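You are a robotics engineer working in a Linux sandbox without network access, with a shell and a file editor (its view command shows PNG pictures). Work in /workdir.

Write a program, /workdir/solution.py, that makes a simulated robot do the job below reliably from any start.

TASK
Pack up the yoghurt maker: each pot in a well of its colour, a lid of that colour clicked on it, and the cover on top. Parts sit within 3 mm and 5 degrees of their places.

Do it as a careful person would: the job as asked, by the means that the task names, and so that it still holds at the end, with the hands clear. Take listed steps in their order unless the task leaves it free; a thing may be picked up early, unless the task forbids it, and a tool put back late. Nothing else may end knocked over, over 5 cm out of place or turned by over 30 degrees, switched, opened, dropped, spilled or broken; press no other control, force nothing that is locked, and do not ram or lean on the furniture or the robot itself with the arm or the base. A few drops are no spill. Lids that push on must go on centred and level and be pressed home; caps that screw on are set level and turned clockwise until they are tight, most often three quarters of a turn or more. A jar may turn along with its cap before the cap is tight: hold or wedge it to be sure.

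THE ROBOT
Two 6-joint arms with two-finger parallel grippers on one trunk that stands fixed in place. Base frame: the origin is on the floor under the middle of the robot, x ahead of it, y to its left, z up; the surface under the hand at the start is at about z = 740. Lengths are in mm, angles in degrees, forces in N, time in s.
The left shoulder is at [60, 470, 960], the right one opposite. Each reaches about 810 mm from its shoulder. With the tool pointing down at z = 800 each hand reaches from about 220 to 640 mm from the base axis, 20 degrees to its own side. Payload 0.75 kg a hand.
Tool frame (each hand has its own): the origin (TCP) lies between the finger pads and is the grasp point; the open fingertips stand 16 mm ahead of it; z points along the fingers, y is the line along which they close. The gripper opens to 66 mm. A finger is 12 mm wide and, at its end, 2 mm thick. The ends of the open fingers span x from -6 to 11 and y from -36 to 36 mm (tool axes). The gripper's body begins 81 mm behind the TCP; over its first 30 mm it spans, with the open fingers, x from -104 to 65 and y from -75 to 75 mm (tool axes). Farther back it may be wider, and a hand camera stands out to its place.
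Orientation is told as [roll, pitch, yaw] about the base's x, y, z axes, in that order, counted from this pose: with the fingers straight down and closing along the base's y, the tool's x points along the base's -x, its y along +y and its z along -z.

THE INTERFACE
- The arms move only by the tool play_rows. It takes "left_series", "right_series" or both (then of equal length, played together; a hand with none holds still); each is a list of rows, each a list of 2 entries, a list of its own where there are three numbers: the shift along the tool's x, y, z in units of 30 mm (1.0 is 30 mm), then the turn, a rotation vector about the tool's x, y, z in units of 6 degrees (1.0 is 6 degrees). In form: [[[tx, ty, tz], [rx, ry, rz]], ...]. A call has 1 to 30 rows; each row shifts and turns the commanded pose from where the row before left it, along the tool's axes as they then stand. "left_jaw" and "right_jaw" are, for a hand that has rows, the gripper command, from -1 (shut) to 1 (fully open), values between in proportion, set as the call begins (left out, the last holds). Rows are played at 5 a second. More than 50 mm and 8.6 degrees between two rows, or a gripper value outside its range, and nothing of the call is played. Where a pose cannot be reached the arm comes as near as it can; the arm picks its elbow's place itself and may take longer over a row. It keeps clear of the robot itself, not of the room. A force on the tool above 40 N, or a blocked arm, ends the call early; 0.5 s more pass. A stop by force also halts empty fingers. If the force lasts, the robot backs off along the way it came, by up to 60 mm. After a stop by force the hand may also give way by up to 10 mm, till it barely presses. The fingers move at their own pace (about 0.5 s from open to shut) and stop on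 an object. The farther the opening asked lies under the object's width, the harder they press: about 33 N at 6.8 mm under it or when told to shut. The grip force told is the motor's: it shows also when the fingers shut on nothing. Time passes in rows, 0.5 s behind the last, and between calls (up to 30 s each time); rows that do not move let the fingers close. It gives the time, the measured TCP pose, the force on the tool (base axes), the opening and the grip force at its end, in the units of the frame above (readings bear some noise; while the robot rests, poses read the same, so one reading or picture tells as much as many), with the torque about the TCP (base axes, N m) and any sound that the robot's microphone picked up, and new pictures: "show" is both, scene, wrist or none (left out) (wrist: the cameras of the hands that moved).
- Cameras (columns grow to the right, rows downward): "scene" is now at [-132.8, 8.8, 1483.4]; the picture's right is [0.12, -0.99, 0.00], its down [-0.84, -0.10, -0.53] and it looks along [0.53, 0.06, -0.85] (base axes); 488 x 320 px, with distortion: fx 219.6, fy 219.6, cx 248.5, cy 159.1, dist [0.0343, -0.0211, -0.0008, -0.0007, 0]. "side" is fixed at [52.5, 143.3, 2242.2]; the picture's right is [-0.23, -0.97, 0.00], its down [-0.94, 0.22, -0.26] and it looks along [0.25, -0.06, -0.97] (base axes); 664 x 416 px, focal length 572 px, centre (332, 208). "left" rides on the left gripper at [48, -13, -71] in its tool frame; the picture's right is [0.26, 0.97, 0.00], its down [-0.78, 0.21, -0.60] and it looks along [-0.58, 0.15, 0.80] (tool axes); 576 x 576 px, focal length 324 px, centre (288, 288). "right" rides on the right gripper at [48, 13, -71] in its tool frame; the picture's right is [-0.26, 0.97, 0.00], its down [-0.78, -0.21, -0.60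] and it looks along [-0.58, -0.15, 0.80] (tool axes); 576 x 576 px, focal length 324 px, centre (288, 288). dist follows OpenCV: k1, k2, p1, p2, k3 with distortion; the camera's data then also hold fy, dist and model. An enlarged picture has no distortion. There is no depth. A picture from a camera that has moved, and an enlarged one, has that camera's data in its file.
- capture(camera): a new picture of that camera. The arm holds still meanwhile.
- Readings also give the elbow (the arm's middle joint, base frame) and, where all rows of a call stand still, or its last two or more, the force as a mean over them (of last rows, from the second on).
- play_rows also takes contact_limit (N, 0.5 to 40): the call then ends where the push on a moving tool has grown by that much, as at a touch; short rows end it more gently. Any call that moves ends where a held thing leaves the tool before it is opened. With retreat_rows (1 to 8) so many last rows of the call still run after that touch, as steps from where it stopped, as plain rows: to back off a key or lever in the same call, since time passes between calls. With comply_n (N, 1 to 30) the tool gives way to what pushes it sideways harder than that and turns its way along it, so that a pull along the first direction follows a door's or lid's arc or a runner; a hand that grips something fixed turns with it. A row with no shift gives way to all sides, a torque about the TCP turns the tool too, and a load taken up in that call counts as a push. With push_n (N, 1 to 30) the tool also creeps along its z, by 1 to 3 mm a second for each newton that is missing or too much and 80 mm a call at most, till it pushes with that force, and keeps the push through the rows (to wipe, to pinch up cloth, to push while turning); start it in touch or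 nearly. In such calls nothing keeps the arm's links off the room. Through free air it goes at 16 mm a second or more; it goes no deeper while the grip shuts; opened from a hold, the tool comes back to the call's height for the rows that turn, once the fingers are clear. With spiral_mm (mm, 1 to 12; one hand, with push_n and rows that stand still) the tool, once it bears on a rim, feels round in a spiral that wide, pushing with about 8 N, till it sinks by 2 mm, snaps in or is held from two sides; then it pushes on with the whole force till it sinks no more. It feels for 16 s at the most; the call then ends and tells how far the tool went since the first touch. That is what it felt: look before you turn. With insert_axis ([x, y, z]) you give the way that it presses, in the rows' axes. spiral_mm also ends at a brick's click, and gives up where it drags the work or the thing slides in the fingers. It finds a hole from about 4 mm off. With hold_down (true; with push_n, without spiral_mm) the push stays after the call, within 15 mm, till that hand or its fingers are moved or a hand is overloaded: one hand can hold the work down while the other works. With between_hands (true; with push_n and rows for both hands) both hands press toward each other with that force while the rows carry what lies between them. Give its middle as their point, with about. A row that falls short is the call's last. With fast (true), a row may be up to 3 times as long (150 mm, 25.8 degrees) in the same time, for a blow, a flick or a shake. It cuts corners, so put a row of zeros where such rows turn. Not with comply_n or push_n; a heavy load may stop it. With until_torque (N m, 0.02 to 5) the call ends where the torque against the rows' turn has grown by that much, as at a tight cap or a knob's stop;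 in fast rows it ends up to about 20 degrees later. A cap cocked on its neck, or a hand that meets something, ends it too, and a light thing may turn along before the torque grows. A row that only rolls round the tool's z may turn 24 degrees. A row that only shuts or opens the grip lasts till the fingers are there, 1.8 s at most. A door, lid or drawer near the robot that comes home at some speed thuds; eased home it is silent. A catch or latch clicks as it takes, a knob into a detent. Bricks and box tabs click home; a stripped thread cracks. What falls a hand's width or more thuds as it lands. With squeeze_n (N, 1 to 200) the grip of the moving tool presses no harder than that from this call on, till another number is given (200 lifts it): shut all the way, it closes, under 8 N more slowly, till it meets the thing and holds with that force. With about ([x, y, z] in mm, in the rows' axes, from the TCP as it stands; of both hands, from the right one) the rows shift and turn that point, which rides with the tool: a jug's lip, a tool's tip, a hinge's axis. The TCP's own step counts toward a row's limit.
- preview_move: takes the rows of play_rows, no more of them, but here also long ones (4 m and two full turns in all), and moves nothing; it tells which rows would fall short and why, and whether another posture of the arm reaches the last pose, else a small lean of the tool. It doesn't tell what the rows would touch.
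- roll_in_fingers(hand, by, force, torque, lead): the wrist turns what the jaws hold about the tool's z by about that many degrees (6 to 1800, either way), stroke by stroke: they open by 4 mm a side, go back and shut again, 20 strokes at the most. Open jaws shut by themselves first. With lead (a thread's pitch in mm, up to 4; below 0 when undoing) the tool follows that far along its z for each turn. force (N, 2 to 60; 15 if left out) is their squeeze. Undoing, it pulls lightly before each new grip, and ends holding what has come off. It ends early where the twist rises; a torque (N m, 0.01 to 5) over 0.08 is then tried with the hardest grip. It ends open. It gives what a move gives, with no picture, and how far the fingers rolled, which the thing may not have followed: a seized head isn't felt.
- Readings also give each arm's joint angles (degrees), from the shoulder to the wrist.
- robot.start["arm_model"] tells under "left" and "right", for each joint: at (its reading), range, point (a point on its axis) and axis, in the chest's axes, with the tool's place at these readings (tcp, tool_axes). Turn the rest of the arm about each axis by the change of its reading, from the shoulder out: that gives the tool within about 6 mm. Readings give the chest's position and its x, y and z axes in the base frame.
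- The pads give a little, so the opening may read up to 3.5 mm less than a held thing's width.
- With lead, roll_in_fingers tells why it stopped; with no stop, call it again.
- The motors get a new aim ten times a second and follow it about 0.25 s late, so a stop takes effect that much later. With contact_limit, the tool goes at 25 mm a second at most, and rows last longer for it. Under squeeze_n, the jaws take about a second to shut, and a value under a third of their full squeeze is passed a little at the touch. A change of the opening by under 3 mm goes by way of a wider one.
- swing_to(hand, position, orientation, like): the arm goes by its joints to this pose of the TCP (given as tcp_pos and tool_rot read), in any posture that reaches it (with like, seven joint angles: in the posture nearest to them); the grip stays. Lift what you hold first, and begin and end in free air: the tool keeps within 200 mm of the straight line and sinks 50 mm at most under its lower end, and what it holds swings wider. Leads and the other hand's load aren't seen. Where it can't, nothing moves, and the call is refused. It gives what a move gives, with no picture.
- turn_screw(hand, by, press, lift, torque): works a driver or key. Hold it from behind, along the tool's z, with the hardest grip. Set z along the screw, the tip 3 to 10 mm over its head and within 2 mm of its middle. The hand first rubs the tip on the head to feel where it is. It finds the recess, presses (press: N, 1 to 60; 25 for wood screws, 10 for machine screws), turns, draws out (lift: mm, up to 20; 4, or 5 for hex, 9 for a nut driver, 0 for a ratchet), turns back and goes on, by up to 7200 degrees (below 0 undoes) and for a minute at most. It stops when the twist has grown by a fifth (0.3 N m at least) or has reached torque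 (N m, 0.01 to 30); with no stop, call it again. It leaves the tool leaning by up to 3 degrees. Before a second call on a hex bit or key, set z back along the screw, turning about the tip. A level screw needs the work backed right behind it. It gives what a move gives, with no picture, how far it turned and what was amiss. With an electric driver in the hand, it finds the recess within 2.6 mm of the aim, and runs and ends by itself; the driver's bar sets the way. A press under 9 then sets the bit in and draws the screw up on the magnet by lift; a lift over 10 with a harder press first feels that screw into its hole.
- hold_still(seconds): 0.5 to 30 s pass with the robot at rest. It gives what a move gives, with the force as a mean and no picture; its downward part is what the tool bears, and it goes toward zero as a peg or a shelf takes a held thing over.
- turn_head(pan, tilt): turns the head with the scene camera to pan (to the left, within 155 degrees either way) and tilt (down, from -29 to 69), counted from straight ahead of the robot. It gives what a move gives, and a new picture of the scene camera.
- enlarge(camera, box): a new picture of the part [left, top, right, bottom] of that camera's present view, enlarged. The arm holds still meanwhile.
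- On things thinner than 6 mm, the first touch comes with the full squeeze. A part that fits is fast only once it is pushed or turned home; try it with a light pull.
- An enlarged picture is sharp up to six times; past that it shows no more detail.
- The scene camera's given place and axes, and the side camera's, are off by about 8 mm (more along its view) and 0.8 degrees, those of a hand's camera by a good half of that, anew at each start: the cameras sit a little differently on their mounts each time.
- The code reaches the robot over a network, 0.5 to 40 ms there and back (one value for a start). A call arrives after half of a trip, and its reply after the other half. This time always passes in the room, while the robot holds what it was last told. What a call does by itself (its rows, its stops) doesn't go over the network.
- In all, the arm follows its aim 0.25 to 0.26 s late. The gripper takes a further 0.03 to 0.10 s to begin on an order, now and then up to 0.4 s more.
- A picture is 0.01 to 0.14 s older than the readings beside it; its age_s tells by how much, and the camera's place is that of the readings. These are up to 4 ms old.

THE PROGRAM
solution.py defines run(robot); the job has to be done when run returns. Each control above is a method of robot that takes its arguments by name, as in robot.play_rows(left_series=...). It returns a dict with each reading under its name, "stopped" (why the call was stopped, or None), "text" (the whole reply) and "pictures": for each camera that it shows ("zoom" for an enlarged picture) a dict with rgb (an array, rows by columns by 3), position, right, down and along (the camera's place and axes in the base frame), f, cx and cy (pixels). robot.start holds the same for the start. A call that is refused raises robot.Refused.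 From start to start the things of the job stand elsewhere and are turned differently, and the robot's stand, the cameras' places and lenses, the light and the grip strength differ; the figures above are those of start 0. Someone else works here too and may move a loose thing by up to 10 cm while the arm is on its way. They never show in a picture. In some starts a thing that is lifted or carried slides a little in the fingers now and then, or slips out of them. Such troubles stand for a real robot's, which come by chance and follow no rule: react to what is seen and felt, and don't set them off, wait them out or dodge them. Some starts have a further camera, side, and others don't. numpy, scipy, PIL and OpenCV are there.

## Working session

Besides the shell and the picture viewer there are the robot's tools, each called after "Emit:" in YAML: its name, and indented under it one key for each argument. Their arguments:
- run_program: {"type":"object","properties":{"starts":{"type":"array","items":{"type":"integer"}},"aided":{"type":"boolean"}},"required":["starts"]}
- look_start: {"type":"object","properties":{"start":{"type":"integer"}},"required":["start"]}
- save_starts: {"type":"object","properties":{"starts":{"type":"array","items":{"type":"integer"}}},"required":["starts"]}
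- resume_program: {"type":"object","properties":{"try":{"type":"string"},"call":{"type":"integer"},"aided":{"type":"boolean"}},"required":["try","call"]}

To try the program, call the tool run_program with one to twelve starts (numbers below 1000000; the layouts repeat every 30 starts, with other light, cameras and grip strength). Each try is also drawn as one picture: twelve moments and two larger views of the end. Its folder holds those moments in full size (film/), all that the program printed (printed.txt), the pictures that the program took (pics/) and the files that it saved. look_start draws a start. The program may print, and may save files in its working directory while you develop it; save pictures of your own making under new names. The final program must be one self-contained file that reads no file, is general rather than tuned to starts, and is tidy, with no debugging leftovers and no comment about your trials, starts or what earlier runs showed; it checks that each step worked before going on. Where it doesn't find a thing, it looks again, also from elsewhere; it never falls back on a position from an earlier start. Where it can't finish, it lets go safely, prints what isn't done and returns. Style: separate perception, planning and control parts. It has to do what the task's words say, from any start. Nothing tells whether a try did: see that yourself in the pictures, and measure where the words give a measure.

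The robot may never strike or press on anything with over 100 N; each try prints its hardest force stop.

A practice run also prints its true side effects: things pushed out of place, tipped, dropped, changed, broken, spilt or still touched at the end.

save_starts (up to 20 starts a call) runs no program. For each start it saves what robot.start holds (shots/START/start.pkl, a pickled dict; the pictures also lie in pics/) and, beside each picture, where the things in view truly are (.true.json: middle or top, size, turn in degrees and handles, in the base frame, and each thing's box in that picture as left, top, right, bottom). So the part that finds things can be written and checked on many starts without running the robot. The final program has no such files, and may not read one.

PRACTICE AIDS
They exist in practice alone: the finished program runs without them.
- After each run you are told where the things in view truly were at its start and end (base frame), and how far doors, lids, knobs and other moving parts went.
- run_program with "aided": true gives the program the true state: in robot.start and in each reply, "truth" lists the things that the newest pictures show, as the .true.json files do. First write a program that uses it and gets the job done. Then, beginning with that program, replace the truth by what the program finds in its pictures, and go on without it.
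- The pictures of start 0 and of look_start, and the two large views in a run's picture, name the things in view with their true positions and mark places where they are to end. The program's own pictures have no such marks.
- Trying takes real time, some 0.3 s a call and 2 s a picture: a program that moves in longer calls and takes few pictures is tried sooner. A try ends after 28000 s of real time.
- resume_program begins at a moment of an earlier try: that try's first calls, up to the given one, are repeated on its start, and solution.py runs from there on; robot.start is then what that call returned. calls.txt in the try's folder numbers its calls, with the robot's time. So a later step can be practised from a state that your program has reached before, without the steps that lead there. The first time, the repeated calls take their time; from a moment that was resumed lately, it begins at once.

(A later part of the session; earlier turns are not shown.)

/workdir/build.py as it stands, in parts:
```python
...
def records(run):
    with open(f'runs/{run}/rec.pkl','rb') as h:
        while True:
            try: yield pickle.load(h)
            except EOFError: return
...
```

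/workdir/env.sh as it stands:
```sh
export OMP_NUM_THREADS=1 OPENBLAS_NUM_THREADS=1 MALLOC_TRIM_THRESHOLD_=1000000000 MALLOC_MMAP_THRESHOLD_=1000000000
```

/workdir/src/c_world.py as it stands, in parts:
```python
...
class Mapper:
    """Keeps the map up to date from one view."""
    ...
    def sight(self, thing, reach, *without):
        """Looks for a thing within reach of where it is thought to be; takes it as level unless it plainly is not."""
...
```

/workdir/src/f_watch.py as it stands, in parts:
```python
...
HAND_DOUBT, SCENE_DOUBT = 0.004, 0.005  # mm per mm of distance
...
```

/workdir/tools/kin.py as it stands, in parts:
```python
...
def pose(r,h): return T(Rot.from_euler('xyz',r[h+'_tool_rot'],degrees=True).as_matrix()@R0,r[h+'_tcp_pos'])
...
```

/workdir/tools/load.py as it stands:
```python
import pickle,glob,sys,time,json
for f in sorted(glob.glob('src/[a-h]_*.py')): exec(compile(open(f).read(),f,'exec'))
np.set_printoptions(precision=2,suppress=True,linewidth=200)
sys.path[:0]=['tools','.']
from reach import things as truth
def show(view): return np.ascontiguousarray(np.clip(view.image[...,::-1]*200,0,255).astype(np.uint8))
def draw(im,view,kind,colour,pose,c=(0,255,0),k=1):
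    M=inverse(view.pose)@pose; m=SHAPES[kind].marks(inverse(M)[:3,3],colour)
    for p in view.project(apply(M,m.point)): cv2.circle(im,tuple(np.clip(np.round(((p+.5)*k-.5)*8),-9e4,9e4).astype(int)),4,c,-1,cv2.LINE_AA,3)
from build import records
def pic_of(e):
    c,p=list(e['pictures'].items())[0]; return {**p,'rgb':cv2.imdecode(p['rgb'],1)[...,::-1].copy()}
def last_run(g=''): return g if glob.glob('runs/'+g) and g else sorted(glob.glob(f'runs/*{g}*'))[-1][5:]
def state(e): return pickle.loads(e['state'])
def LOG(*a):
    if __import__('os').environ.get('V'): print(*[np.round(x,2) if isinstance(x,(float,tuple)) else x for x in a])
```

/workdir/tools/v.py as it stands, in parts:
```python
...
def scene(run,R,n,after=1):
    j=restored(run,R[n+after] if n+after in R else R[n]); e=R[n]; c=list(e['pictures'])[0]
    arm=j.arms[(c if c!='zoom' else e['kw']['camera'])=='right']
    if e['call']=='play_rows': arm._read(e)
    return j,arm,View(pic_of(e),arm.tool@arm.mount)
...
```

View /workdir/views/a.png

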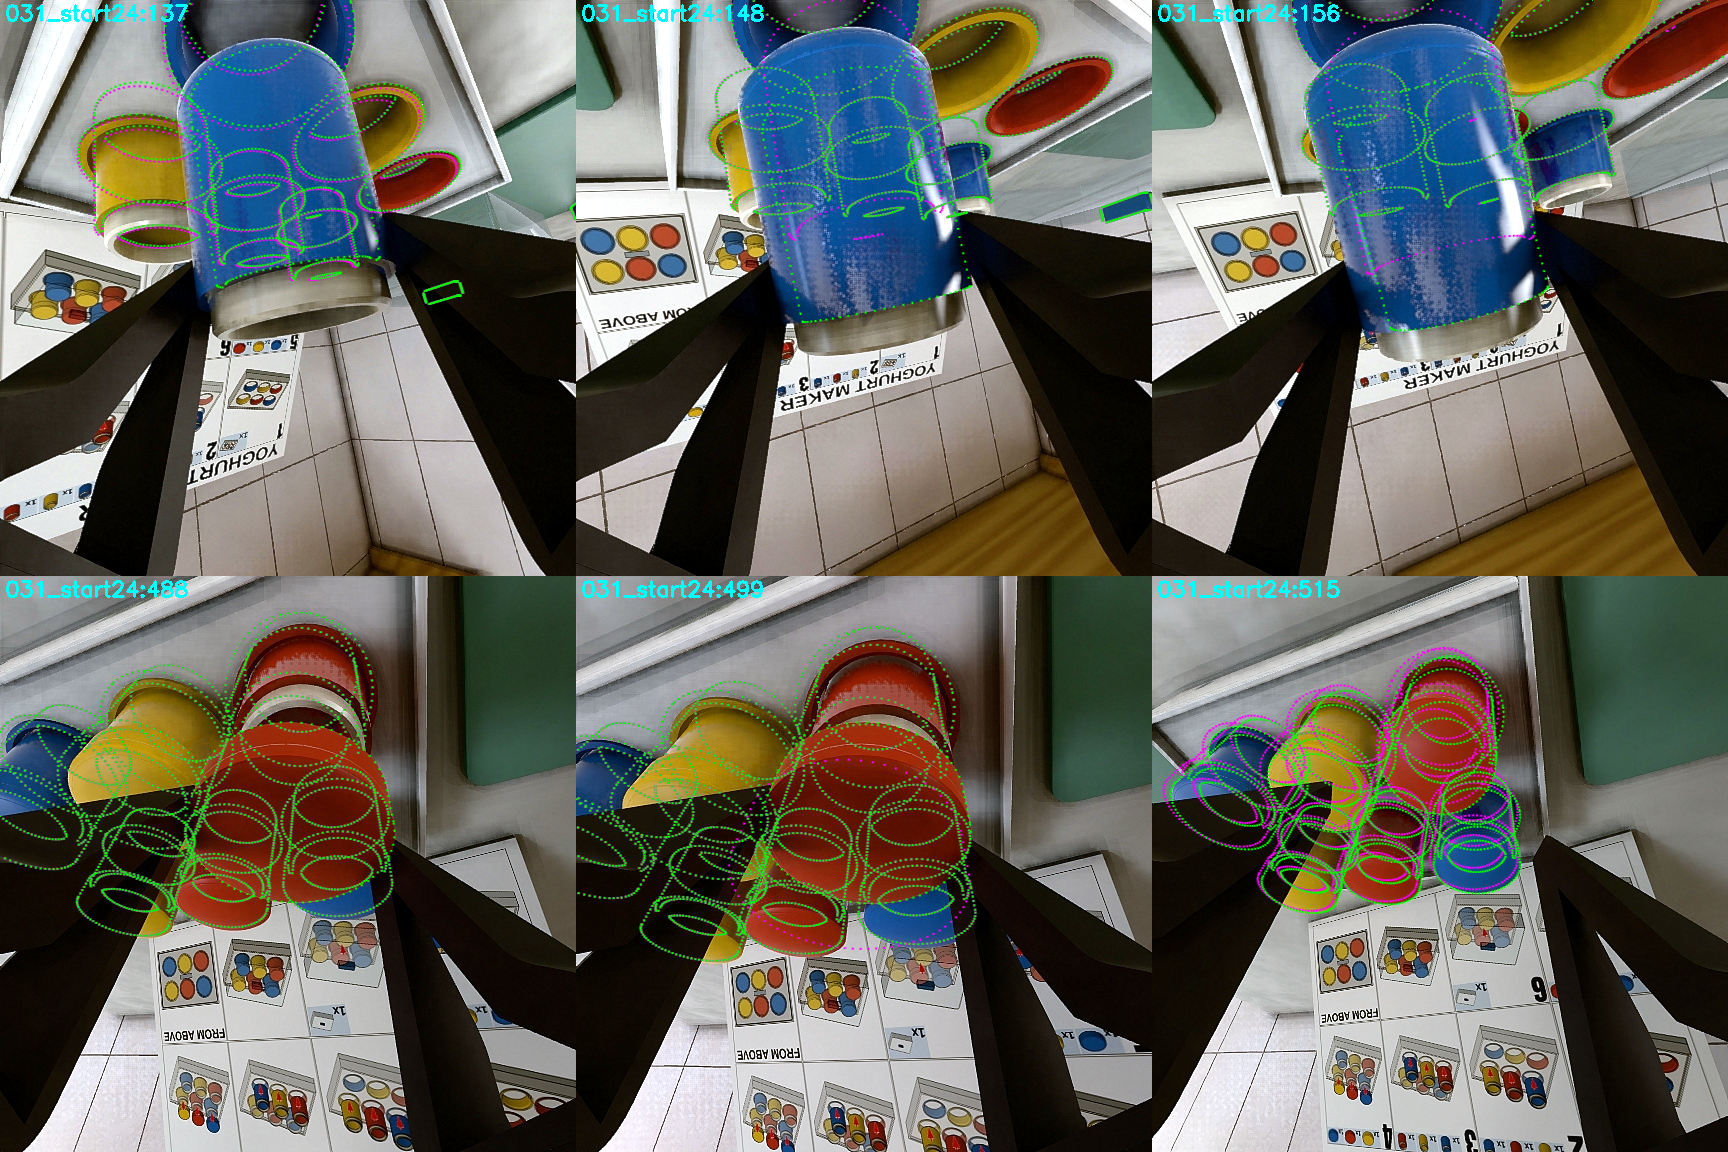

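```bash
cd /workdir && . ./env.sh && cat > /tmp/q.py <<'E'
exec(open('tools/v.py').read().split("if __name__")[0])
import re
for run in sorted(glob.glob('runs/025*')+glob.glob('runs/031*')):
    run=run[5:]; log=open(f'runs/{run}/log.txt').read()
    ns=[int(l.split()[0]) for l in log.split('\n') if 'UNSEEN base' in l]
    if not ns: continue
    R={e['n']:e for e in records(run) if e['n'] in ns or e['n']-1 in ns}
    for n in ns:
        j,arm,v=scene(run,R,n); m=Mapper(j.world,v,HAND_DOUBT,arm.solids); b=j.world.base
        print(run,n,arm.side,arm.load,*['| %.2f %.2f %s'%(*s[2:],(s.pose[:3,3]-b.pose[:3,3]).round(1)) for s in (m.sight(b,r) for r in (0,8,25))])
E
python /tmp/q.py
```

```text
025_start12 258 left blue lid | 0.03 1.00 [-0.1  0.5  0.1] | 0.03 1.00 [-0.1  0.5  0.1] | 0.03 1.00 [-0.1  0.5  0.1]
025_start12 260 left blue lid | 0.03 1.00 [-0.4  0.4 -0.1] | 0.03 1.00 [-0.4  0.4 -0.1] | 0.03 1.00 [-0.4  0.4 -0.1]
025_start12 372 right blue lid | 0.07 0.83 [ 0.3  0.3 -0.1] | 0.07 0.83 [ 0.3  0.3 -0.1] | 0.07 0.83 [ 0.4  0.3 -0.1]
025_start12 398 left cover | 0.07 0.00 [-0. -0. -0.] | 0.07 0.00 [-0.   1.1 -0. ] | 0.04 0.00 [21.8 -3.3 -0. ]
025_start12 400 left cover | 0.07 0.00 [-0. -0. -0.] | 0.06 0.00 [-0.8  0.9 -0. ] | 0.07 0.00 [-1.4  1.1 -0. ]
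025_start13 295 left red pot | 0.06 0.90 [-0.2  0.5 -0.3] | 0.06 0.90 [-0.2  0.5 -0.3] | 0.06 0.90 [-0.2  0.5 -0.3]
025_start13 297 left red pot | 0.06 0.96 [-0.2  0.3 -0.3] | 0.06 0.96 [-0.2  0.3 -0.3] | 0.06 0.96 [-0.2  0.3 -0.3]
025_start13 317 left yellow lid | 0.02 0.00 [-0. -0. -0.] | 0.02 0.00 [ 0.7  0.9 -0. ] | 0.02 0.00 [ 1.   0.5 -0. ]
025_start13 319 left yellow lid | 0.04 0.82 [1.3 0.4 0.2] | 0.04 0.82 [1.3 0.4 0.2] | 0.04 0.82 [1.3 0.4 0.2]
025_start13 364 left blue lid | 0.08 0.89 [-0.2 -0.5  0.2] | 0.08 0.89 [-0.2 -0.5  0.2] | 0.08 0.89 [-0.2 -0.5  0.2]
025_start13 496 left cover | 0.13 0.00 [-0. -0. -0.] | 0.11 0.14 [ 3.4 -1.3  0. ] | 0.11 0.14 [ 3.4 -1.3  0. ]
025_start13 498 left cover | 0.10 0.00 [-0. -0. -0.] | 0.10 0.00 [ 3.8 -2.7 -0. ] | 0.08 0.00 [ 3.3 -3.1 -0. ]
025_start14 48 left yellow pot | 0.07 0.87 [-0.1  0.   0.5] | 0.07 0.87 [-0.1  0.   0.5] | 0.07 0.87 [-0.1  0.   0.5]
025_start14 50 left yellow pot | 0.07 0.85 [ 0.2 -0.   0.2] | 0.07 0.85 [ 0.2 -0.   0.2] | 0.07 0.85 [ 0.2 -0.   0.2]
025_start14 274 left red pot | 0.08 0.95 [ 0.  -0.  -0.1] | 0.08 0.95 [ 0.  -0.  -0.1] | 0.08 0.95 [ 0.  -0.  -0.1]
025_start14 276 left red pot | 0.08 0.98 [-0.2  0.   0.2] | 0.08 0.98 [-0.2  0.   0.2] | 0.08 0.98 [-0.2  0.   0.2]
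025_start14 296 left yellow lid | 0.03 0.70 [-0.7  0.1 -0.1] | 0.03 0.70 [-0.7  0.1 -0.1] | 0.03 0.70 [-0.7  0.  -0.1]
025_start14 298 left yellow lid | 0.03 0.69 [-0.6  0.2 -0. ] | 0.03 0.69 [-0.5  0.2 -0. ] | 0.03 0.69 [-0.6  0.2 -0. ]
025_start14 340 left blue lid | 0.05 1.00 [ 0.3 -0.5  0.4] | 0.05 1.00 [ 0.3 -0.5  0.4] | 0.05 1.00 [ 0.3 -0.5  0.4]
025_start14 342 left blue lid | 0.06 0.98 [ 0.3 -0.7  0.1] | 0.06 0.96 [ 0.3 -0.6  0.1] | 0.06 0.98 [ 0.3 -0.6  0.1]
025_start14 367 left blue lid | 0.06 0.83 [-0.2 -0.3  0.3] | 0.06 0.83 [-0.2 -0.3  0.3] | 0.06 0.83 [-0.2 -0.3  0.3]
025_start14 369 left blue lid | 0.06 0.89 [ 0.  -0.5  0.4] | 0.06 0.89 [ 0.  -0.5  0.4] | 0.06 0.89 [ 0.  -0.5  0.4]
025_start14 440 left yellow lid | 0.07 1.00 [ 0.2 -0.3  0.1] | 0.07 1.00 [ 0.2 -0.3  0.1] | 0.07 1.00 [ 0.2 -0.3  0.1]
025_start14 442 left yellow lid | 0.07 1.00 [ 0.1 -0.5  0.2] | 0.07 1.00 [ 0.1 -0.5  0.2] | 0.07 1.00 [ 0.1 -0.5  0.2]
025_start14 486 right red lid | 0.02 1.00 [0.1 0.2 0.1] | 0.02 1.00 [0.1 0.2 0.1] | 0.02 1.00 [0.1 0.2 0.1]
025_start14 488 right red lid | 0.00 0.00 [ 0. -0. -0.] | 0.00 0.00 [ 0. -0. -0.] | 0.00 0.00 [ 0. -0. -0.]
025_start14 516 left red lid | 0.07 1.00 [ 0.1 -0.   0.2] | 0.07 1.00 [ 0.1 -0.   0.2] | 0.07 1.00 [ 0.1 -0.   0.3]
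025_start14 518 left red lid | 0.07 0.98 [-0.1 -0.4 -0. ] | 0.07 0.98 [-0.1 -0.4 -0. ] | 0.07 0.98 [-0.1 -0.4 -0. ]
025_start14 544 left cover | 0.09 0.00 [ 0. -0. -0.] | 0.08 0.00 [-0.6 -0.4 -0. ] | 0.08 0.00 [ 1.2 -8.8 -0. ]
025_start14 546 left cover | 0.08 0.00 [ 0. -0. -0.] | 0.07 0.00 [-0.6 -0.3 -0. ] | 0.04 0.00 [ -4.2 -14.8  -0. ]
025_start15 251 left red pot | 0.07 1.00 [-1.3 -0.5 -0.5] | 0.07 1.00 [-1.3 -0.5 -0.5] | 0.07 1.00 [-1.3 -0.5 -0.5]
025_start15 276 left yellow lid | 0.07 0.88 [ 0.8 -0.5  0.7] | 0.07 0.88 [ 0.8 -0.5  0.7] | 0.07 0.88 [ 0.8 -0.5  0.7]
025_start15 348 left blue lid | 0.07 0.98 [-0.   0.2  0.3] | 0.07 0.98 [-0.   0.2  0.3] | 0.07 0.98 [-0.   0.2  0.3]
025_start15 436 left cover | 0.08 0.00 [-0. -0. -0.] | 0.08 0.00 [-2.3 -5.9 -0. ] | 0.08 0.00 [ -6.7 -21.2  -0. ]
025_start15 438 left cover | 0.09 0.00 [-0. -0. -0.] | 0.09 0.00 [-0.5 -1.2 -0. ] | 0.07 0.00 [ -7.2 -27.4  -0. ]
025_start16 144 left yellow pot | 0.06 1.00 [0.8 0.6 0.5] | 0.06 1.00 [0.8 0.6 0.5] | 0.06 1.00 [0.8 0.6 0.5]
025_start16 341 left yellow lid | 0.07 0.94 [ 0.2  0.4 -0.1] | 0.07 0.94 [ 0.2  0.4 -0.1] | 0.07 0.94 [ 0.2  0.4 -0.1]
025_start16 343 left yellow lid | 0.07 0.92 [ 0.1  0.4 -0. ] | 0.07 0.92 [ 0.1  0.4 -0. ] | 0.07 0.92 [ 0.1  0.4 -0. ]
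025_start16 395 left cover | 0.12 0.00 [ 0. -0. -0.] | 0.12 0.00 [ 0.9  0.5 -0. ] | 0.12 0.00 [ 0.3  0.6 -0. ]
025_start16 397 left cover | 0.11 0.00 [ 0. -0. -0.] | 0.12 0.00 [ 6.9  2.6 -0. ] | 0.12 0.00 [ 7.1  3.  -0. ]
025_start17 288 left red pot | 0.05 1.00 [ 0.4  0.9 -0. ] | 0.05 1.00 [ 0.5  0.9 -0. ] | 0.05 1.00 [ 0.4  0.9 -0. ]
025_start17 290 left red pot | 0.05 1.00 [0.6 0.9 0.1] | 0.05 1.00 [0.6 0.9 0.1] | 0.05 1.00 [0.6 0.9 0.1]
025_start17 309 left yellow lid | 0.02 0.68 [-0.2 -0.3 -0. ] | 0.02 0.68 [-0.2 -0.3 -0. ] | 0.02 0.68 [-0.2 -0.3 -0. ]
025_start17 311 left yellow lid | 0.04 0.81 [ 0.  -0.1 -0. ] | 0.04 0.81 [ 0.  -0.1 -0. ] | 0.04 0.81 [-0.  -0.2 -0. ]
025_start17 505 left cover | 0.13 0.00 [-0.  0. -0.] | 0.13 0.00 [-0.6 -0.4 -0. ] | 0.12 0.00 [-0.5  0.3 -0. ]
025_start17 507 left cover | 0.11 0.00 [-0.  0. -0.] | 0.11 0.00 [-0.6 -0.4 -0. ] | 0.11 0.00 [-0.5  0.3 -0. ]
025_start18 49 left yellow pot | 0.09 1.00 [0.6 0.5 0.3] | 0.09 1.00 [0.6 0.4 0.3] | 0.09 1.00 [0.6 0.5 0.3]
025_start18 51 left yellow pot | 0.10 0.95 [0.2 0.2 0.5] | 0.10 0.95 [0.2 0.2 0.5] | 0.10 0.95 [0.2 0.2 0.5]
025_start18 197 left red pot | 0.00 0.00 [ 0. -0. -0.] | 0.00 0.00 [ 0. -0. -0.] | 0.00 0.00 [ 0. -0. -0.]
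025_start18 199 left red pot | 0.04 0.61 [-0.8 -0.5 -0.1] | 0.04 0.61 [-0.8 -0.5 -0.2] | 0.04 0.61 [-0.8 -0.5 -0.2]
025_start18 217 left yellow lid | 0.06 1.00 [1.1 0.4 0.5] | 0.06 1.00 [1.1 0.4 0.5] | 0.06 1.00 [1.1 0.4 0.5]
025_start18 219 left yellow lid | 0.06 1.00 [0.8 0.7 0.4] | 0.06 1.00 [0.8 0.7 0.4] | 0.06 1.00 [0.8 0.7 0.4]
025_start18 283 left blue lid | 0.05 0.89 [ 0.7 -0.3  0.5] | 0.05 0.89 [ 0.7 -0.3  0.5] | 0.05 0.89 [ 0.7 -0.3  0.5]
025_start18 285 left blue lid | 0.05 0.89 [ 0.7 -0.2  0.5] | 0.05 0.89 [ 0.7 -0.2  0.5] | 0.05 0.87 [ 0.7 -0.2  0.5]
025_start18 349 left red lid | 0.08 0.92 [-0.3 -0.4 -0.4] | 0.08 0.92 [-0.3 -0.4 -0.4] | 0.08 0.92 [-0.3 -0.4 -0.4]
025_start18 351 left red lid | 0.07 0.92 [-0.3 -0.5 -0.2] | 0.07 0.92 [-0.3 -0.5 -0.2] | 0.07 0.92 [-0.3 -0.5 -0.2]
025_start18 380 left cover | 0.10 0.00 [ 0. -0. -0.] | 0.09 0.00 [ 1.1  0.1 -0. ] | 0.12 0.00 [17.1  7.6 -0. ]
025_start18 382 left cover | 0.09 0.00 [ 0. -0. -0.] | 0.09 0.00 [ 0.2 -0.1 -0. ] | 0.07 0.00 [ -4.9 -13.3  -0. ]
025_start19 49 left yellow pot | 0.08 0.82 [ 0.9 -0.2  0.1] | 0.08 0.84 [ 0.9 -0.2  0.1] | 0.08 0.84 [ 0.9 -0.2  0.1]
025_start19 51 left yellow pot | 0.09 0.71 [ 1.  -0.   0.2] | 0.09 0.71 [ 1.  -0.   0.2] | 0.09 0.71 [ 1.  -0.   0.2]
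025_start19 226 left red pot | 0.06 0.91 [-1.5 -0.1  0.7] | 0.06 0.91 [-1.5 -0.1  0.7] | 0.06 0.91 [-1.5 -0.1  0.7]
025_start19 228 left red pot | 0.07 0.77 [-1.3  0.1  0.6] | 0.07 0.77 [-1.3  0.1  0.6] | 0.07 0.77 [-1.3  0.1  0.6]
025_start19 247 left yellow lid | 0.03 0.52 [0.8 0.3 0.1] | 0.03 0.52 [0.8 0.3 0.1] | 0.03 0.52 [0.8 0.3 0.1]
025_start19 249 left yellow lid | 0.05 0.64 [ 1.1  0.9 -0.1] | 0.05 0.64 [ 1.1  0.9 -0.1] | 0.05 0.64 [ 1.1  0.9 -0.1]
025_start19 399 right red lid | 0.00 0.00 [-0. -0. -0.] | 0.00 0.00 [-0. -0. -0.] | 0.00 0.00 [-0. -0. -0.]
025_start19 401 right red lid | 0.02 1.00 [ 0.  -0.6  0.4] | 0.02 1.00 [ 0.  -0.6  0.4] | 0.02 1.00 [ 0.  -0.6  0.4]
025_start19 428 left cover | 0.12 0.00 [-0. -0. -0.] | 0.12 0.00 [ 0.4 -0.9 -0. ] | 0.10 0.00 [-1.8 -6.1 -0. ]
025_start19 430 left cover | 0.09 0.00 [-0. -0. -0.] | 0.08 0.00 [-2.4 -5.2 -0. ] | 0.08 0.00 [-2.9 -5.6 -0. ]
025_start20 442 left red lid | 0.08 1.00 [-0.2 -0.1 -0. ] | 0.08 1.00 [-0.2 -0.1 -0. ] | 0.08 1.00 [-0.2 -0.1 -0. ]
025_start20 462 left cover | 0.15 0.00 [ 0.  0. -0.] | 0.15 0.00 [-1.6 -5.5 -0. ] | 0.15 0.00 [-1.2 -5.6 -0. ]
025_start20 464 left cover | 0.13 0.00 [ 0.  0. -0.] | 0.12 0.00 [-1.2 -6.5 -0. ] | 0.12 0.00 [-0.8 -6.6 -0. ]
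025_start22 249 left red pot | 0.08 0.97 [-0.   0.1 -0.1] | 0.08 0.97 [-0.   0.1 -0.1] | 0.08 0.97 [-0.   0.1 -0.1]
025_start22 272 left yellow lid | 0.08 0.84 [0.2 0.3 0.2] | 0.08 0.84 [0.2 0.3 0.2] | 0.08 0.84 [0.2 0.3 0.2]
025_start22 316 left blue lid | 0.07 0.96 [-0.2 -0.1 -0.2] | 0.07 0.96 [-0.2 -0.1 -0.2] | 0.07 0.96 [-0.2 -0.1 -0.2]
025_start22 364 left yellow lid | 0.06 1.00 [-0.6  0.1 -0. ] | 0.06 1.00 [-0.6  0.1 -0. ] | 0.06 1.00 [-0.6  0.1 -0. ]
025_start22 366 left yellow lid | 0.07 1.00 [-0.5 -0.   0.1] | 0.07 1.00 [-0.5 -0.   0.1] | 0.07 1.00 [-0.5 -0.   0.1]
025_start22 411 left red lid | 0.07 1.00 [ 0.   0.1 -0.1] | 0.07 1.00 [ 0.   0.1 -0.1] | 0.07 1.00 [ 0.   0.1 -0.1]
025_start22 434 left cover | 0.11 0.00 [-0. -0. -0.] | 0.12 0.00 [ 0.5 -0.9 -0. ] | 0.11 0.00 [-0.3 -0.5 -0. ]
025_start22 436 left cover | 0.11 0.00 [-0. -0. -0.] | 0.11 0.00 [-0.7 -0.4 -0. ] | 0.09 0.00 [ -7.4 -15.3  -0. ]
025_start23 348 left red lid | 0.08 0.97 [-0.  -0.1 -0.1] | 0.08 0.97 [-0.  -0.1 -0.1] | 0.08 0.97 [-0.  -0.1 -0.1]
025_start23 374 left cover | 0.12 0.00 [-0. -0. -0.] | 0.12 0.00 [-0.6 -0.4 -0. ] | 0.15 0.00 [-1.2 -0.8 -0. ]
025_start23 376 left cover | 0.11 0.00 [-0. -0. -0.] | 0.11 0.00 [-0.7 -0.4 -0. ] | 0.14 0.00 [-1.2 -0.8 -0. ]
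031_start21 315 left yellow lid | 0.07 0.75 [0.4 0.8 0.2] | 0.07 0.75 [0.4 0.8 0.2] | 0.07 0.75 [0.4 0.8 0.2]
031_start21 317 left yellow lid | 0.08 0.77 [0.3 0.7 0.2] | 0.08 0.77 [0.3 0.7 0.2] | 0.08 0.77 [0.3 0.7 0.2]
031_start21 364 left blue lid | 0.07 1.00 [ 0.1 -0.4 -0.1] | 0.07 1.00 [ 0.1 -0.4 -0.1] | 0.07 1.00 [ 0.1 -0.4 -0.1]
031_start21 521 left cover | 0.12 0.00 [-0.  -0.1 -0. ] | 0.14 0.00 [ 1.1 -3.4 -0. ] | 0.10 0.00 [ -0.7 -13.3  -0. ]
031_start21 523 left cover | 0.10 0.00 [-0.  -0.1 -0. ] | 0.12 0.00 [ 0.2 -3.8 -0. ] | 0.11 0.00 [-0.3 -4.2 -0. ]
031_start24 305 left yellow lid | 0.06 0.88 [ 0.1 -0.2 -0.2] | 0.06 0.88 [ 0.1 -0.2 -0.2] | 0.06 0.88 [ 0.1 -0.2 -0.2]
031_start24 307 left yellow lid | 0.07 0.89 [-0.  -0.1 -0.2] | 0.07 0.89 [-0.  -0.1 -0.2] | 0.07 0.89 [-0.  -0.1 -0.2]
031_start24 397 left blue lid | 0.07 1.00 [ 0.2 -0.2 -0.3] | 0.07 1.00 [ 0.2 -0.2 -0.3] | 0.07 1.00 [ 0.2 -0.2 -0.3]
031_start24 488 left red lid | 0.06 0.95 [3.6 1.1 0. ] | 0.05 0.93 [3.6 1.1 0. ] | 0.06 0.93 [3.6 1.1 0. ]
031_start24 490 left red lid | 0.06 0.95 [ 3.6  0.9 -0.1] | 0.06 0.95 [ 3.6  0.9 -0.1] | 0.00 0.00 [ 8.5 -0.8 -0. ]
031_start24 497 left red lid | 0.05 0.90 [ 3.9  1.1 -0.2] | 0.05 0.90 [ 3.9  1.1 -0.2] | 0.05 0.92 [ 3.9  1.1 -0.2]
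031_start24 499 left red lid | 0.06 0.90 [ 3.5  1.2 -0.1] | 0.02 0.00 [ 8.3  0.  -0. ] | 0.00 0.00 [ 8.4 -0.9 -0. ]
031_start24 536 left cover | 0.15 0.10 [-0.4 -0.4  0.1] | 0.15 0.10 [-0.4 -0.4  0.1] | 0.15 0.10 [-0.4 -0.4  0.1]
031_start24 538 left cover | 0.12 0.00 [-0. -0. -0.] | 0.15 0.00 [-0.7 -0.3 -0. ] | 0.13 0.00 [-0.4 -0.5 -0. ]
031_start25 176 right yellow pot | 0.06 0.74 [ 0.2  0.6 -0.3] | 0.06 0.74 [ 0.2  0.6 -0.3] | 0.06 0.74 [ 0.2  0.6 -0.3]
031_start25 178 right yellow pot | 0.06 0.76 [0.3 0.7 0.2] | 0.06 0.76 [0.3 0.7 0.2] | 0.06 0.76 [0.3 0.7 0.2]
031_start25 307 right yellow lid | 0.04 0.82 [ 0.7 -0.2 -0.1] | 0.04 0.82 [ 0.7 -0.2 -0.1] | 0.04 0.82 [ 0.7 -0.2 -0.1]
031_start25 309 right yellow lid | 0.02 1.00 [ 1.1 -0.6 -0.1] | 0.02 1.00 [ 1.1 -0.6 -0.1] | 0.02 1.00 [ 1.2 -0.6 -0.1]
031_start25 334 left cover | 0.12 0.00 [-0. -0. -0.] | 0.12 0.00 [ 0.   0.7 -0. ] | 0.12 0.00 [ 0.4  0.5 -0. ]
031_start25 336 left cover | 0.11 0.00 [-0. -0. -0.] | 0.11 0.00 [ 0.   0.7 -0. ] | 0.11 0.00 [ 0.4  0.5 -0. ]
031_start26 48 right red pot | 0.21 0.50 [ 0.9 -0.5  1.4] | 0.21 0.50 [ 0.9 -0.5  1.4] | 0.21 0.50 [ 0.9 -0.5  1.4]
031_start26 50 right red pot | 0.19 0.40 [ 1.7 -0.6  0.7] | 0.19 0.40 [ 1.6 -0.6  1. ] | 0.19 0.40 [ 1.6 -0.6  1. ]
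031_start26 201 left yellow pot | 0.08 0.95 [ 0.3 -0.2  0. ] | 0.08 0.95 [ 0.3 -0.2  0. ] | 0.08 0.95 [ 0.3 -0.2  0. ]
031_start26 219 left red lid | 0.08 0.78 [1.1 1.4 0.1] | 0.08 0.78 [1.1 1.4 0.1] | 0.08 0.79 [1.1 1.3 0.1]
031_start26 221 left red lid | 0.08 0.68 [0.5 1.2 0.4] | 0.08 0.68 [0.5 1.2 0.4] | 0.08 0.68 [0.5 1.2 0.4]
031_start26 332 right red lid | 0.07 0.93 [ 0.6 -1.4 -0.1] | 0.07 0.93 [ 0.6 -1.4 -0.1] | 0.07 0.93 [ 0.6 -1.4 -0.1]
031_start26 355 left yellow lid | 0.06 0.71 [-0.2  1.1 -0.1] | 0.06 0.71 [-0.2  1.1 -0.1] | 0.06 0.71 [-0.2  1.1 -0.1]
031_start26 357 left yellow lid | 0.05 0.82 [-0.3  1.   0.5] | 0.05 0.80 [-0.3  1.   0.4] | 0.05 0.80 [-0.3  1.   0.5]
031_start26 383 left cover | 0.10 0.00 [ 0. -0. -0.] | 0.10 0.00 [ 1.1  0.1 -0. ] | 0.11 0.00 [-7.1  6.8 -0. ]
031_start26 385 left cover | 0.09 0.00 [ 0. -0. -0.] | 0.09 0.00 [ 1.1  0.1 -0. ] | 0.11 0.00 [-6.2  7.1 -0. ]
031_start27 44 left blue pot | 0.14 0.95 [-0.6  0.3  0.8] | 0.14 0.95 [-0.6  0.3  0.8] | 0.14 0.95 [-0.6  0.3  0.8]
031_start27 46 left blue pot | 0.13 0.92 [-0.5  0.1  0.7] | 0.13 0.92 [-0.5  0.1  0.7] | 0.13 0.92 [-0.5  0.1  0.7]
031_start27 227 left blue pot | 0.07 1.00 [-0.9 -0.3  0.2] | 0.07 1.00 [-0.9 -0.3  0.2] | 0.07 1.00 [-0.9 -0.3  0.2]
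031_start27 229 left blue pot | 0.08 0.90 [-1.1 -0.5  0.9] | 0.08 0.90 [-1.1 -0.5  0.9] | 0.08 0.90 [-1.1 -0.5  0.9]
031_start27 294 left yellow lid | 0.08 0.97 [-0.1  0.3  0. ] | 0.08 0.97 [-0.1  0.3  0. ] | 0.08 0.97 [-0.1  0.3  0. ]
031_start27 384 left blue lid | 0.06 1.00 [ 0.  -0.1 -0.1] | 0.06 1.00 [ 0.  -0.1 -0.1] | 0.06 1.00 [ 0.  -0.1 -0.1]
031_start27 386 left blue lid | 0.05 1.00 [ 0.1 -0.3 -0.1] | 0.05 1.00 [ 0.1 -0.3 -0.1] | 0.05 1.00 [ 0.1 -0.3 -0.1]
031_start27 409 left cover | 0.12 0.00 [-0. -0. -0.] | 0.12 0.00 [-0.2  1.1 -0. ] | 0.12 0.00 [-0.   1.5 -0. ]
031_start27 411 left cover | 0.11 0.00 [-0. -0. -0.] | 0.11 0.00 [-0.2  1.1 -0. ] | 0.11 0.00 [-0.5  0.3 -0. ]
031_start28 163 right yellow pot | 0.15 0.27 [2.9 1.7 1. ] | 0.14 0.24 [5.4 1.9 0.6] | 0.14 0.24 [5.4 1.9 0.6]
031_start28 165 right yellow pot | 0.17 0.21 [3.2 1.8 1. ] | 0.14 0.24 [6.7 2.6 0.5] | 0.14 0.25 [6.6 2.6 0.5]
031_start32 481 left cover | 0.12 0.13 [-1.  -0.1 -0.1] | 0.12 0.13 [-1.  -0.1 -0.1] | 0.13 0.00 [-1.2 -0.7 -0. ]
031_start32 483 left cover | 0.12 0.14 [-1.6 -0.1 -0. ] | 0.13 0.00 [-1.6 -0.5 -0. ] | 0.12 0.14 [-1.6 -0.1 -0. ]
031_start36 264 left red pot | 0.05 0.98 [-1.3 -0.6 -0.3] | 0.05 0.98 [-1.3 -0.6 -0.3] | 0.05 0.98 [-1.3 -0.6 -0.3]
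031_start36 266 left red pot | 0.05 1.00 [-1.1 -0.6 -0.3] | 0.05 0.97 [-1.2 -0.6 -0.3] | 0.05 1.00 [-1.2 -0.6 -0.3]
031_start36 330 left blue lid | 0.07 0.98 [-0.2 -0.1 -0.1] | 0.07 0.98 [-0.2 -0.1 -0.1] | 0.07 0.98 [-0.2 -0.1 -0.1]
031_start36 353 left blue lid | 0.07 0.89 [-0.2 -0.1 -0.2] | 0.07 0.89 [-0.2 -0.1 -0.2] | 0.07 0.89 [-0.2 -0.1 -0.2]
031_start36 443 left cover | 0.10 0.00 [-0.  0. -0.] | 0.10 0.00 [ 0.2 -0.1 -0. ] | 0.11 0.00 [ 1.8 -6.2 -0. ]
031_start36 445 left cover | 0.10 0.00 [-0.  0. -0.] | 0.11 0.00 [ 3.4 -5.6 -0. ] | 0.11 0.00 [ 2.8 -6.1 -0. ]
031_start36 458 left cover | 0.11 0.00 [-0.  0. -0.] | 0.11 0.00 [ 0.   0.7 -0. ] | 0.11 0.00 [ 0.4  0.5 -0. ]
031_start36 460 left cover | 0.10 0.00 [-0.  0. -0.] | 0.10 0.00 [ 0.   0.7 -0. ] | 0.11 0.00 [ 3.5 -5.  -0. ]
031_start44 47 left yellow pot | 0.10 0.92 [-0.1 -0.2 -0.1] | 0.10 0.92 [-0.1 -0.2 -0.1] | 0.10 0.92 [-0.1 -0.2 -0.1]
031_start44 49 left yellow pot | 0.10 0.88 [-0.3 -0.2 -0.2] | 0.10 0.88 [-0.3 -0.2 -0.2] | 0.10 0.88 [-0.3 -0.2 -0.2]
031_start44 202 left red pot | 0.06 1.00 [-0.9  0.1 -0.5] | 0.06 1.00 [-0.9  0.1 -0.5] | 0.06 1.00 [-0.9  0.1 -0.5]
031_start44 204 left red pot | 0.06 0.95 [-0.4  0.3 -0.5] | 0.06 0.95 [-0.5  0.2 -0.6] | 0.06 0.98 [-0.3  0.3 -0.4]
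031_start44 227 right yellow lid | 0.08 1.00 [ 0.2  0.2 -0.4] | 0.08 1.00 [ 0.2  0.2 -0.4] | 0.08 1.00 [ 0.2  0.2 -0.4]
031_start44 435 left cover | 0.10 0.00 [ 0.  0. -0.] | 0.08 0.00 [-1.9 -5.9 -0. ] | 0.08 0.00 [ -4.  -14.9  -0. ]
031_start44 437 left cover | 0.08 0.00 [ 0.  0. -0.] | 0.06 0.00 [-2.9 -6.2 -0. ] | 0.07 0.00 [-3.4 -6.6 -0. ]
031_start44 454 left cover | 0.10 0.00 [ 0.  0. -0.] | 0.08 0.00 [-2.8 -6.1 -0. ] | 0.06 0.00 [ -4.5 -17.   -0. ]
031_start44 456 left cover | 0.08 0.00 [ 0.  0. -0.] | 0.07 0.00 [-3.2 -5.3 -0. ] | 0.06 0.00 [ -4.7 -17.8  -0. ]
031_start46 410 left cover | 0.13 0.29 [ 0.6 -1.  -0. ] | 0.13 0.29 [ 0.6 -1.  -0. ] | 0.13 0.30 [ 0.6 -1.  -0. ]
031_start46 412 left cover | 0.12 0.30 [ 0.4 -0.8  0.2] | 0.12 0.29 [ 0.4 -0.7  0.1] | 0.12 0.29 [ 0.4 -0.7  0.1]
031_start70 252 left blue lid | 0.08 0.90 [ 0.  -0.1 -0.2] | 0.08 0.90 [ 0.  -0.1 -0.2] | 0.08 0.90 [ 0.  -0.1 -0.2]
031_start70 315 left red lid | 0.05 0.92 [0.4 0.9 0.1] | 0.05 0.92 [0.4 0.9 0.1] | 0.05 0.92 [0.4 0.9 0.1]
031_start70 317 left red lid | 0.06 0.88 [0.6 1.1 0.4] | 0.06 0.88 [0.6 1.1 0.5] | 0.06 0.88 [0.6 1.1 0.4]
031_start70 339 left cover | 0.11 0.00 [-0. -0. -0.] | 0.14 0.12 [-0.8  0.2  0. ] | 0.13 0.13 [-0.8  0.2  0. ]
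031_start70 341 left cover | 0.11 0.00 [-0. -0. -0.] | 0.13 0.00 [-0.9  0.4 -0. ] | 0.13 0.00 [-0.8  1.1 -0. ]
```

```bash
cd /workdir && ls && wc -l src/* && cat build.py
```

```text
B
L
S
build.py
env.sh
exp1.py
exp10.py
exp2.py
exp3.py
exp4.py
exp5.py
exp6.py
exp7.py
exp8.py
exp9.py
full.py
pics
runs
sc1.py
sc2.py
shots
solution.py
src
src_v1
src_v2
start0
tools
views
   167 src/a_geometry.py
   222 src/b_shapes.py
   287 src/c_percep.py
   513 src/c_world.py
   313 src/d_plan.py
   202 src/e_control.py
   162 src/f_watch.py
   199 src/g_handle.py
    88 src/h_job.py
     5 src/i_run.txt
    41 src/z_dev.py
  2199 total
"""build.py [exp file] [try call]: dev build; build.py final: the program alone"""
import sys,glob,re,pickle,base64
src=''.join(open(f).read() for f in sorted(glob.glob('src/[a-h]_*.py')))
def records(run):
    with open(f'runs/{run}/rec.pkl','rb') as h:
        while True:
            try: yield pickle.load(h)
            except EOFError: return
if __name__=='__main__':
    a=sys.argv[1:]; res=''
    if a==['final']:
        out=''.join(l for l in src.splitlines(True) if 'LOG' not in l)+open('src/i_run.txt').read()
        compile(out,'solution.py','exec'); assert not re.search(r'_time|_tb|CALLS',out); open('solution.py','w').write(out); print(len(out.splitlines()),'lines'); sys.exit()
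    if len(a)>1:
        n=int(a[2]); st=pickle.load(open(f"shots/{int(a[1].split('start')[1].split('_')[0])%30}/start.pkl",'rb'))
        for p in st['pictures'].values(): p['rgb']=None
        state=[e for e in records(a[1]) if e['n']==n+1][0]['state']; res=base64.b64encode(pickle.dumps((n,st,state))).decode()
    open('solution.py','w').write(src+open('src/z_dev.py').read()+f'RESUME={res!r}\n'+open(a[0]).read())
    compile(open('solution.py').read(),'solution.py','exec')
```

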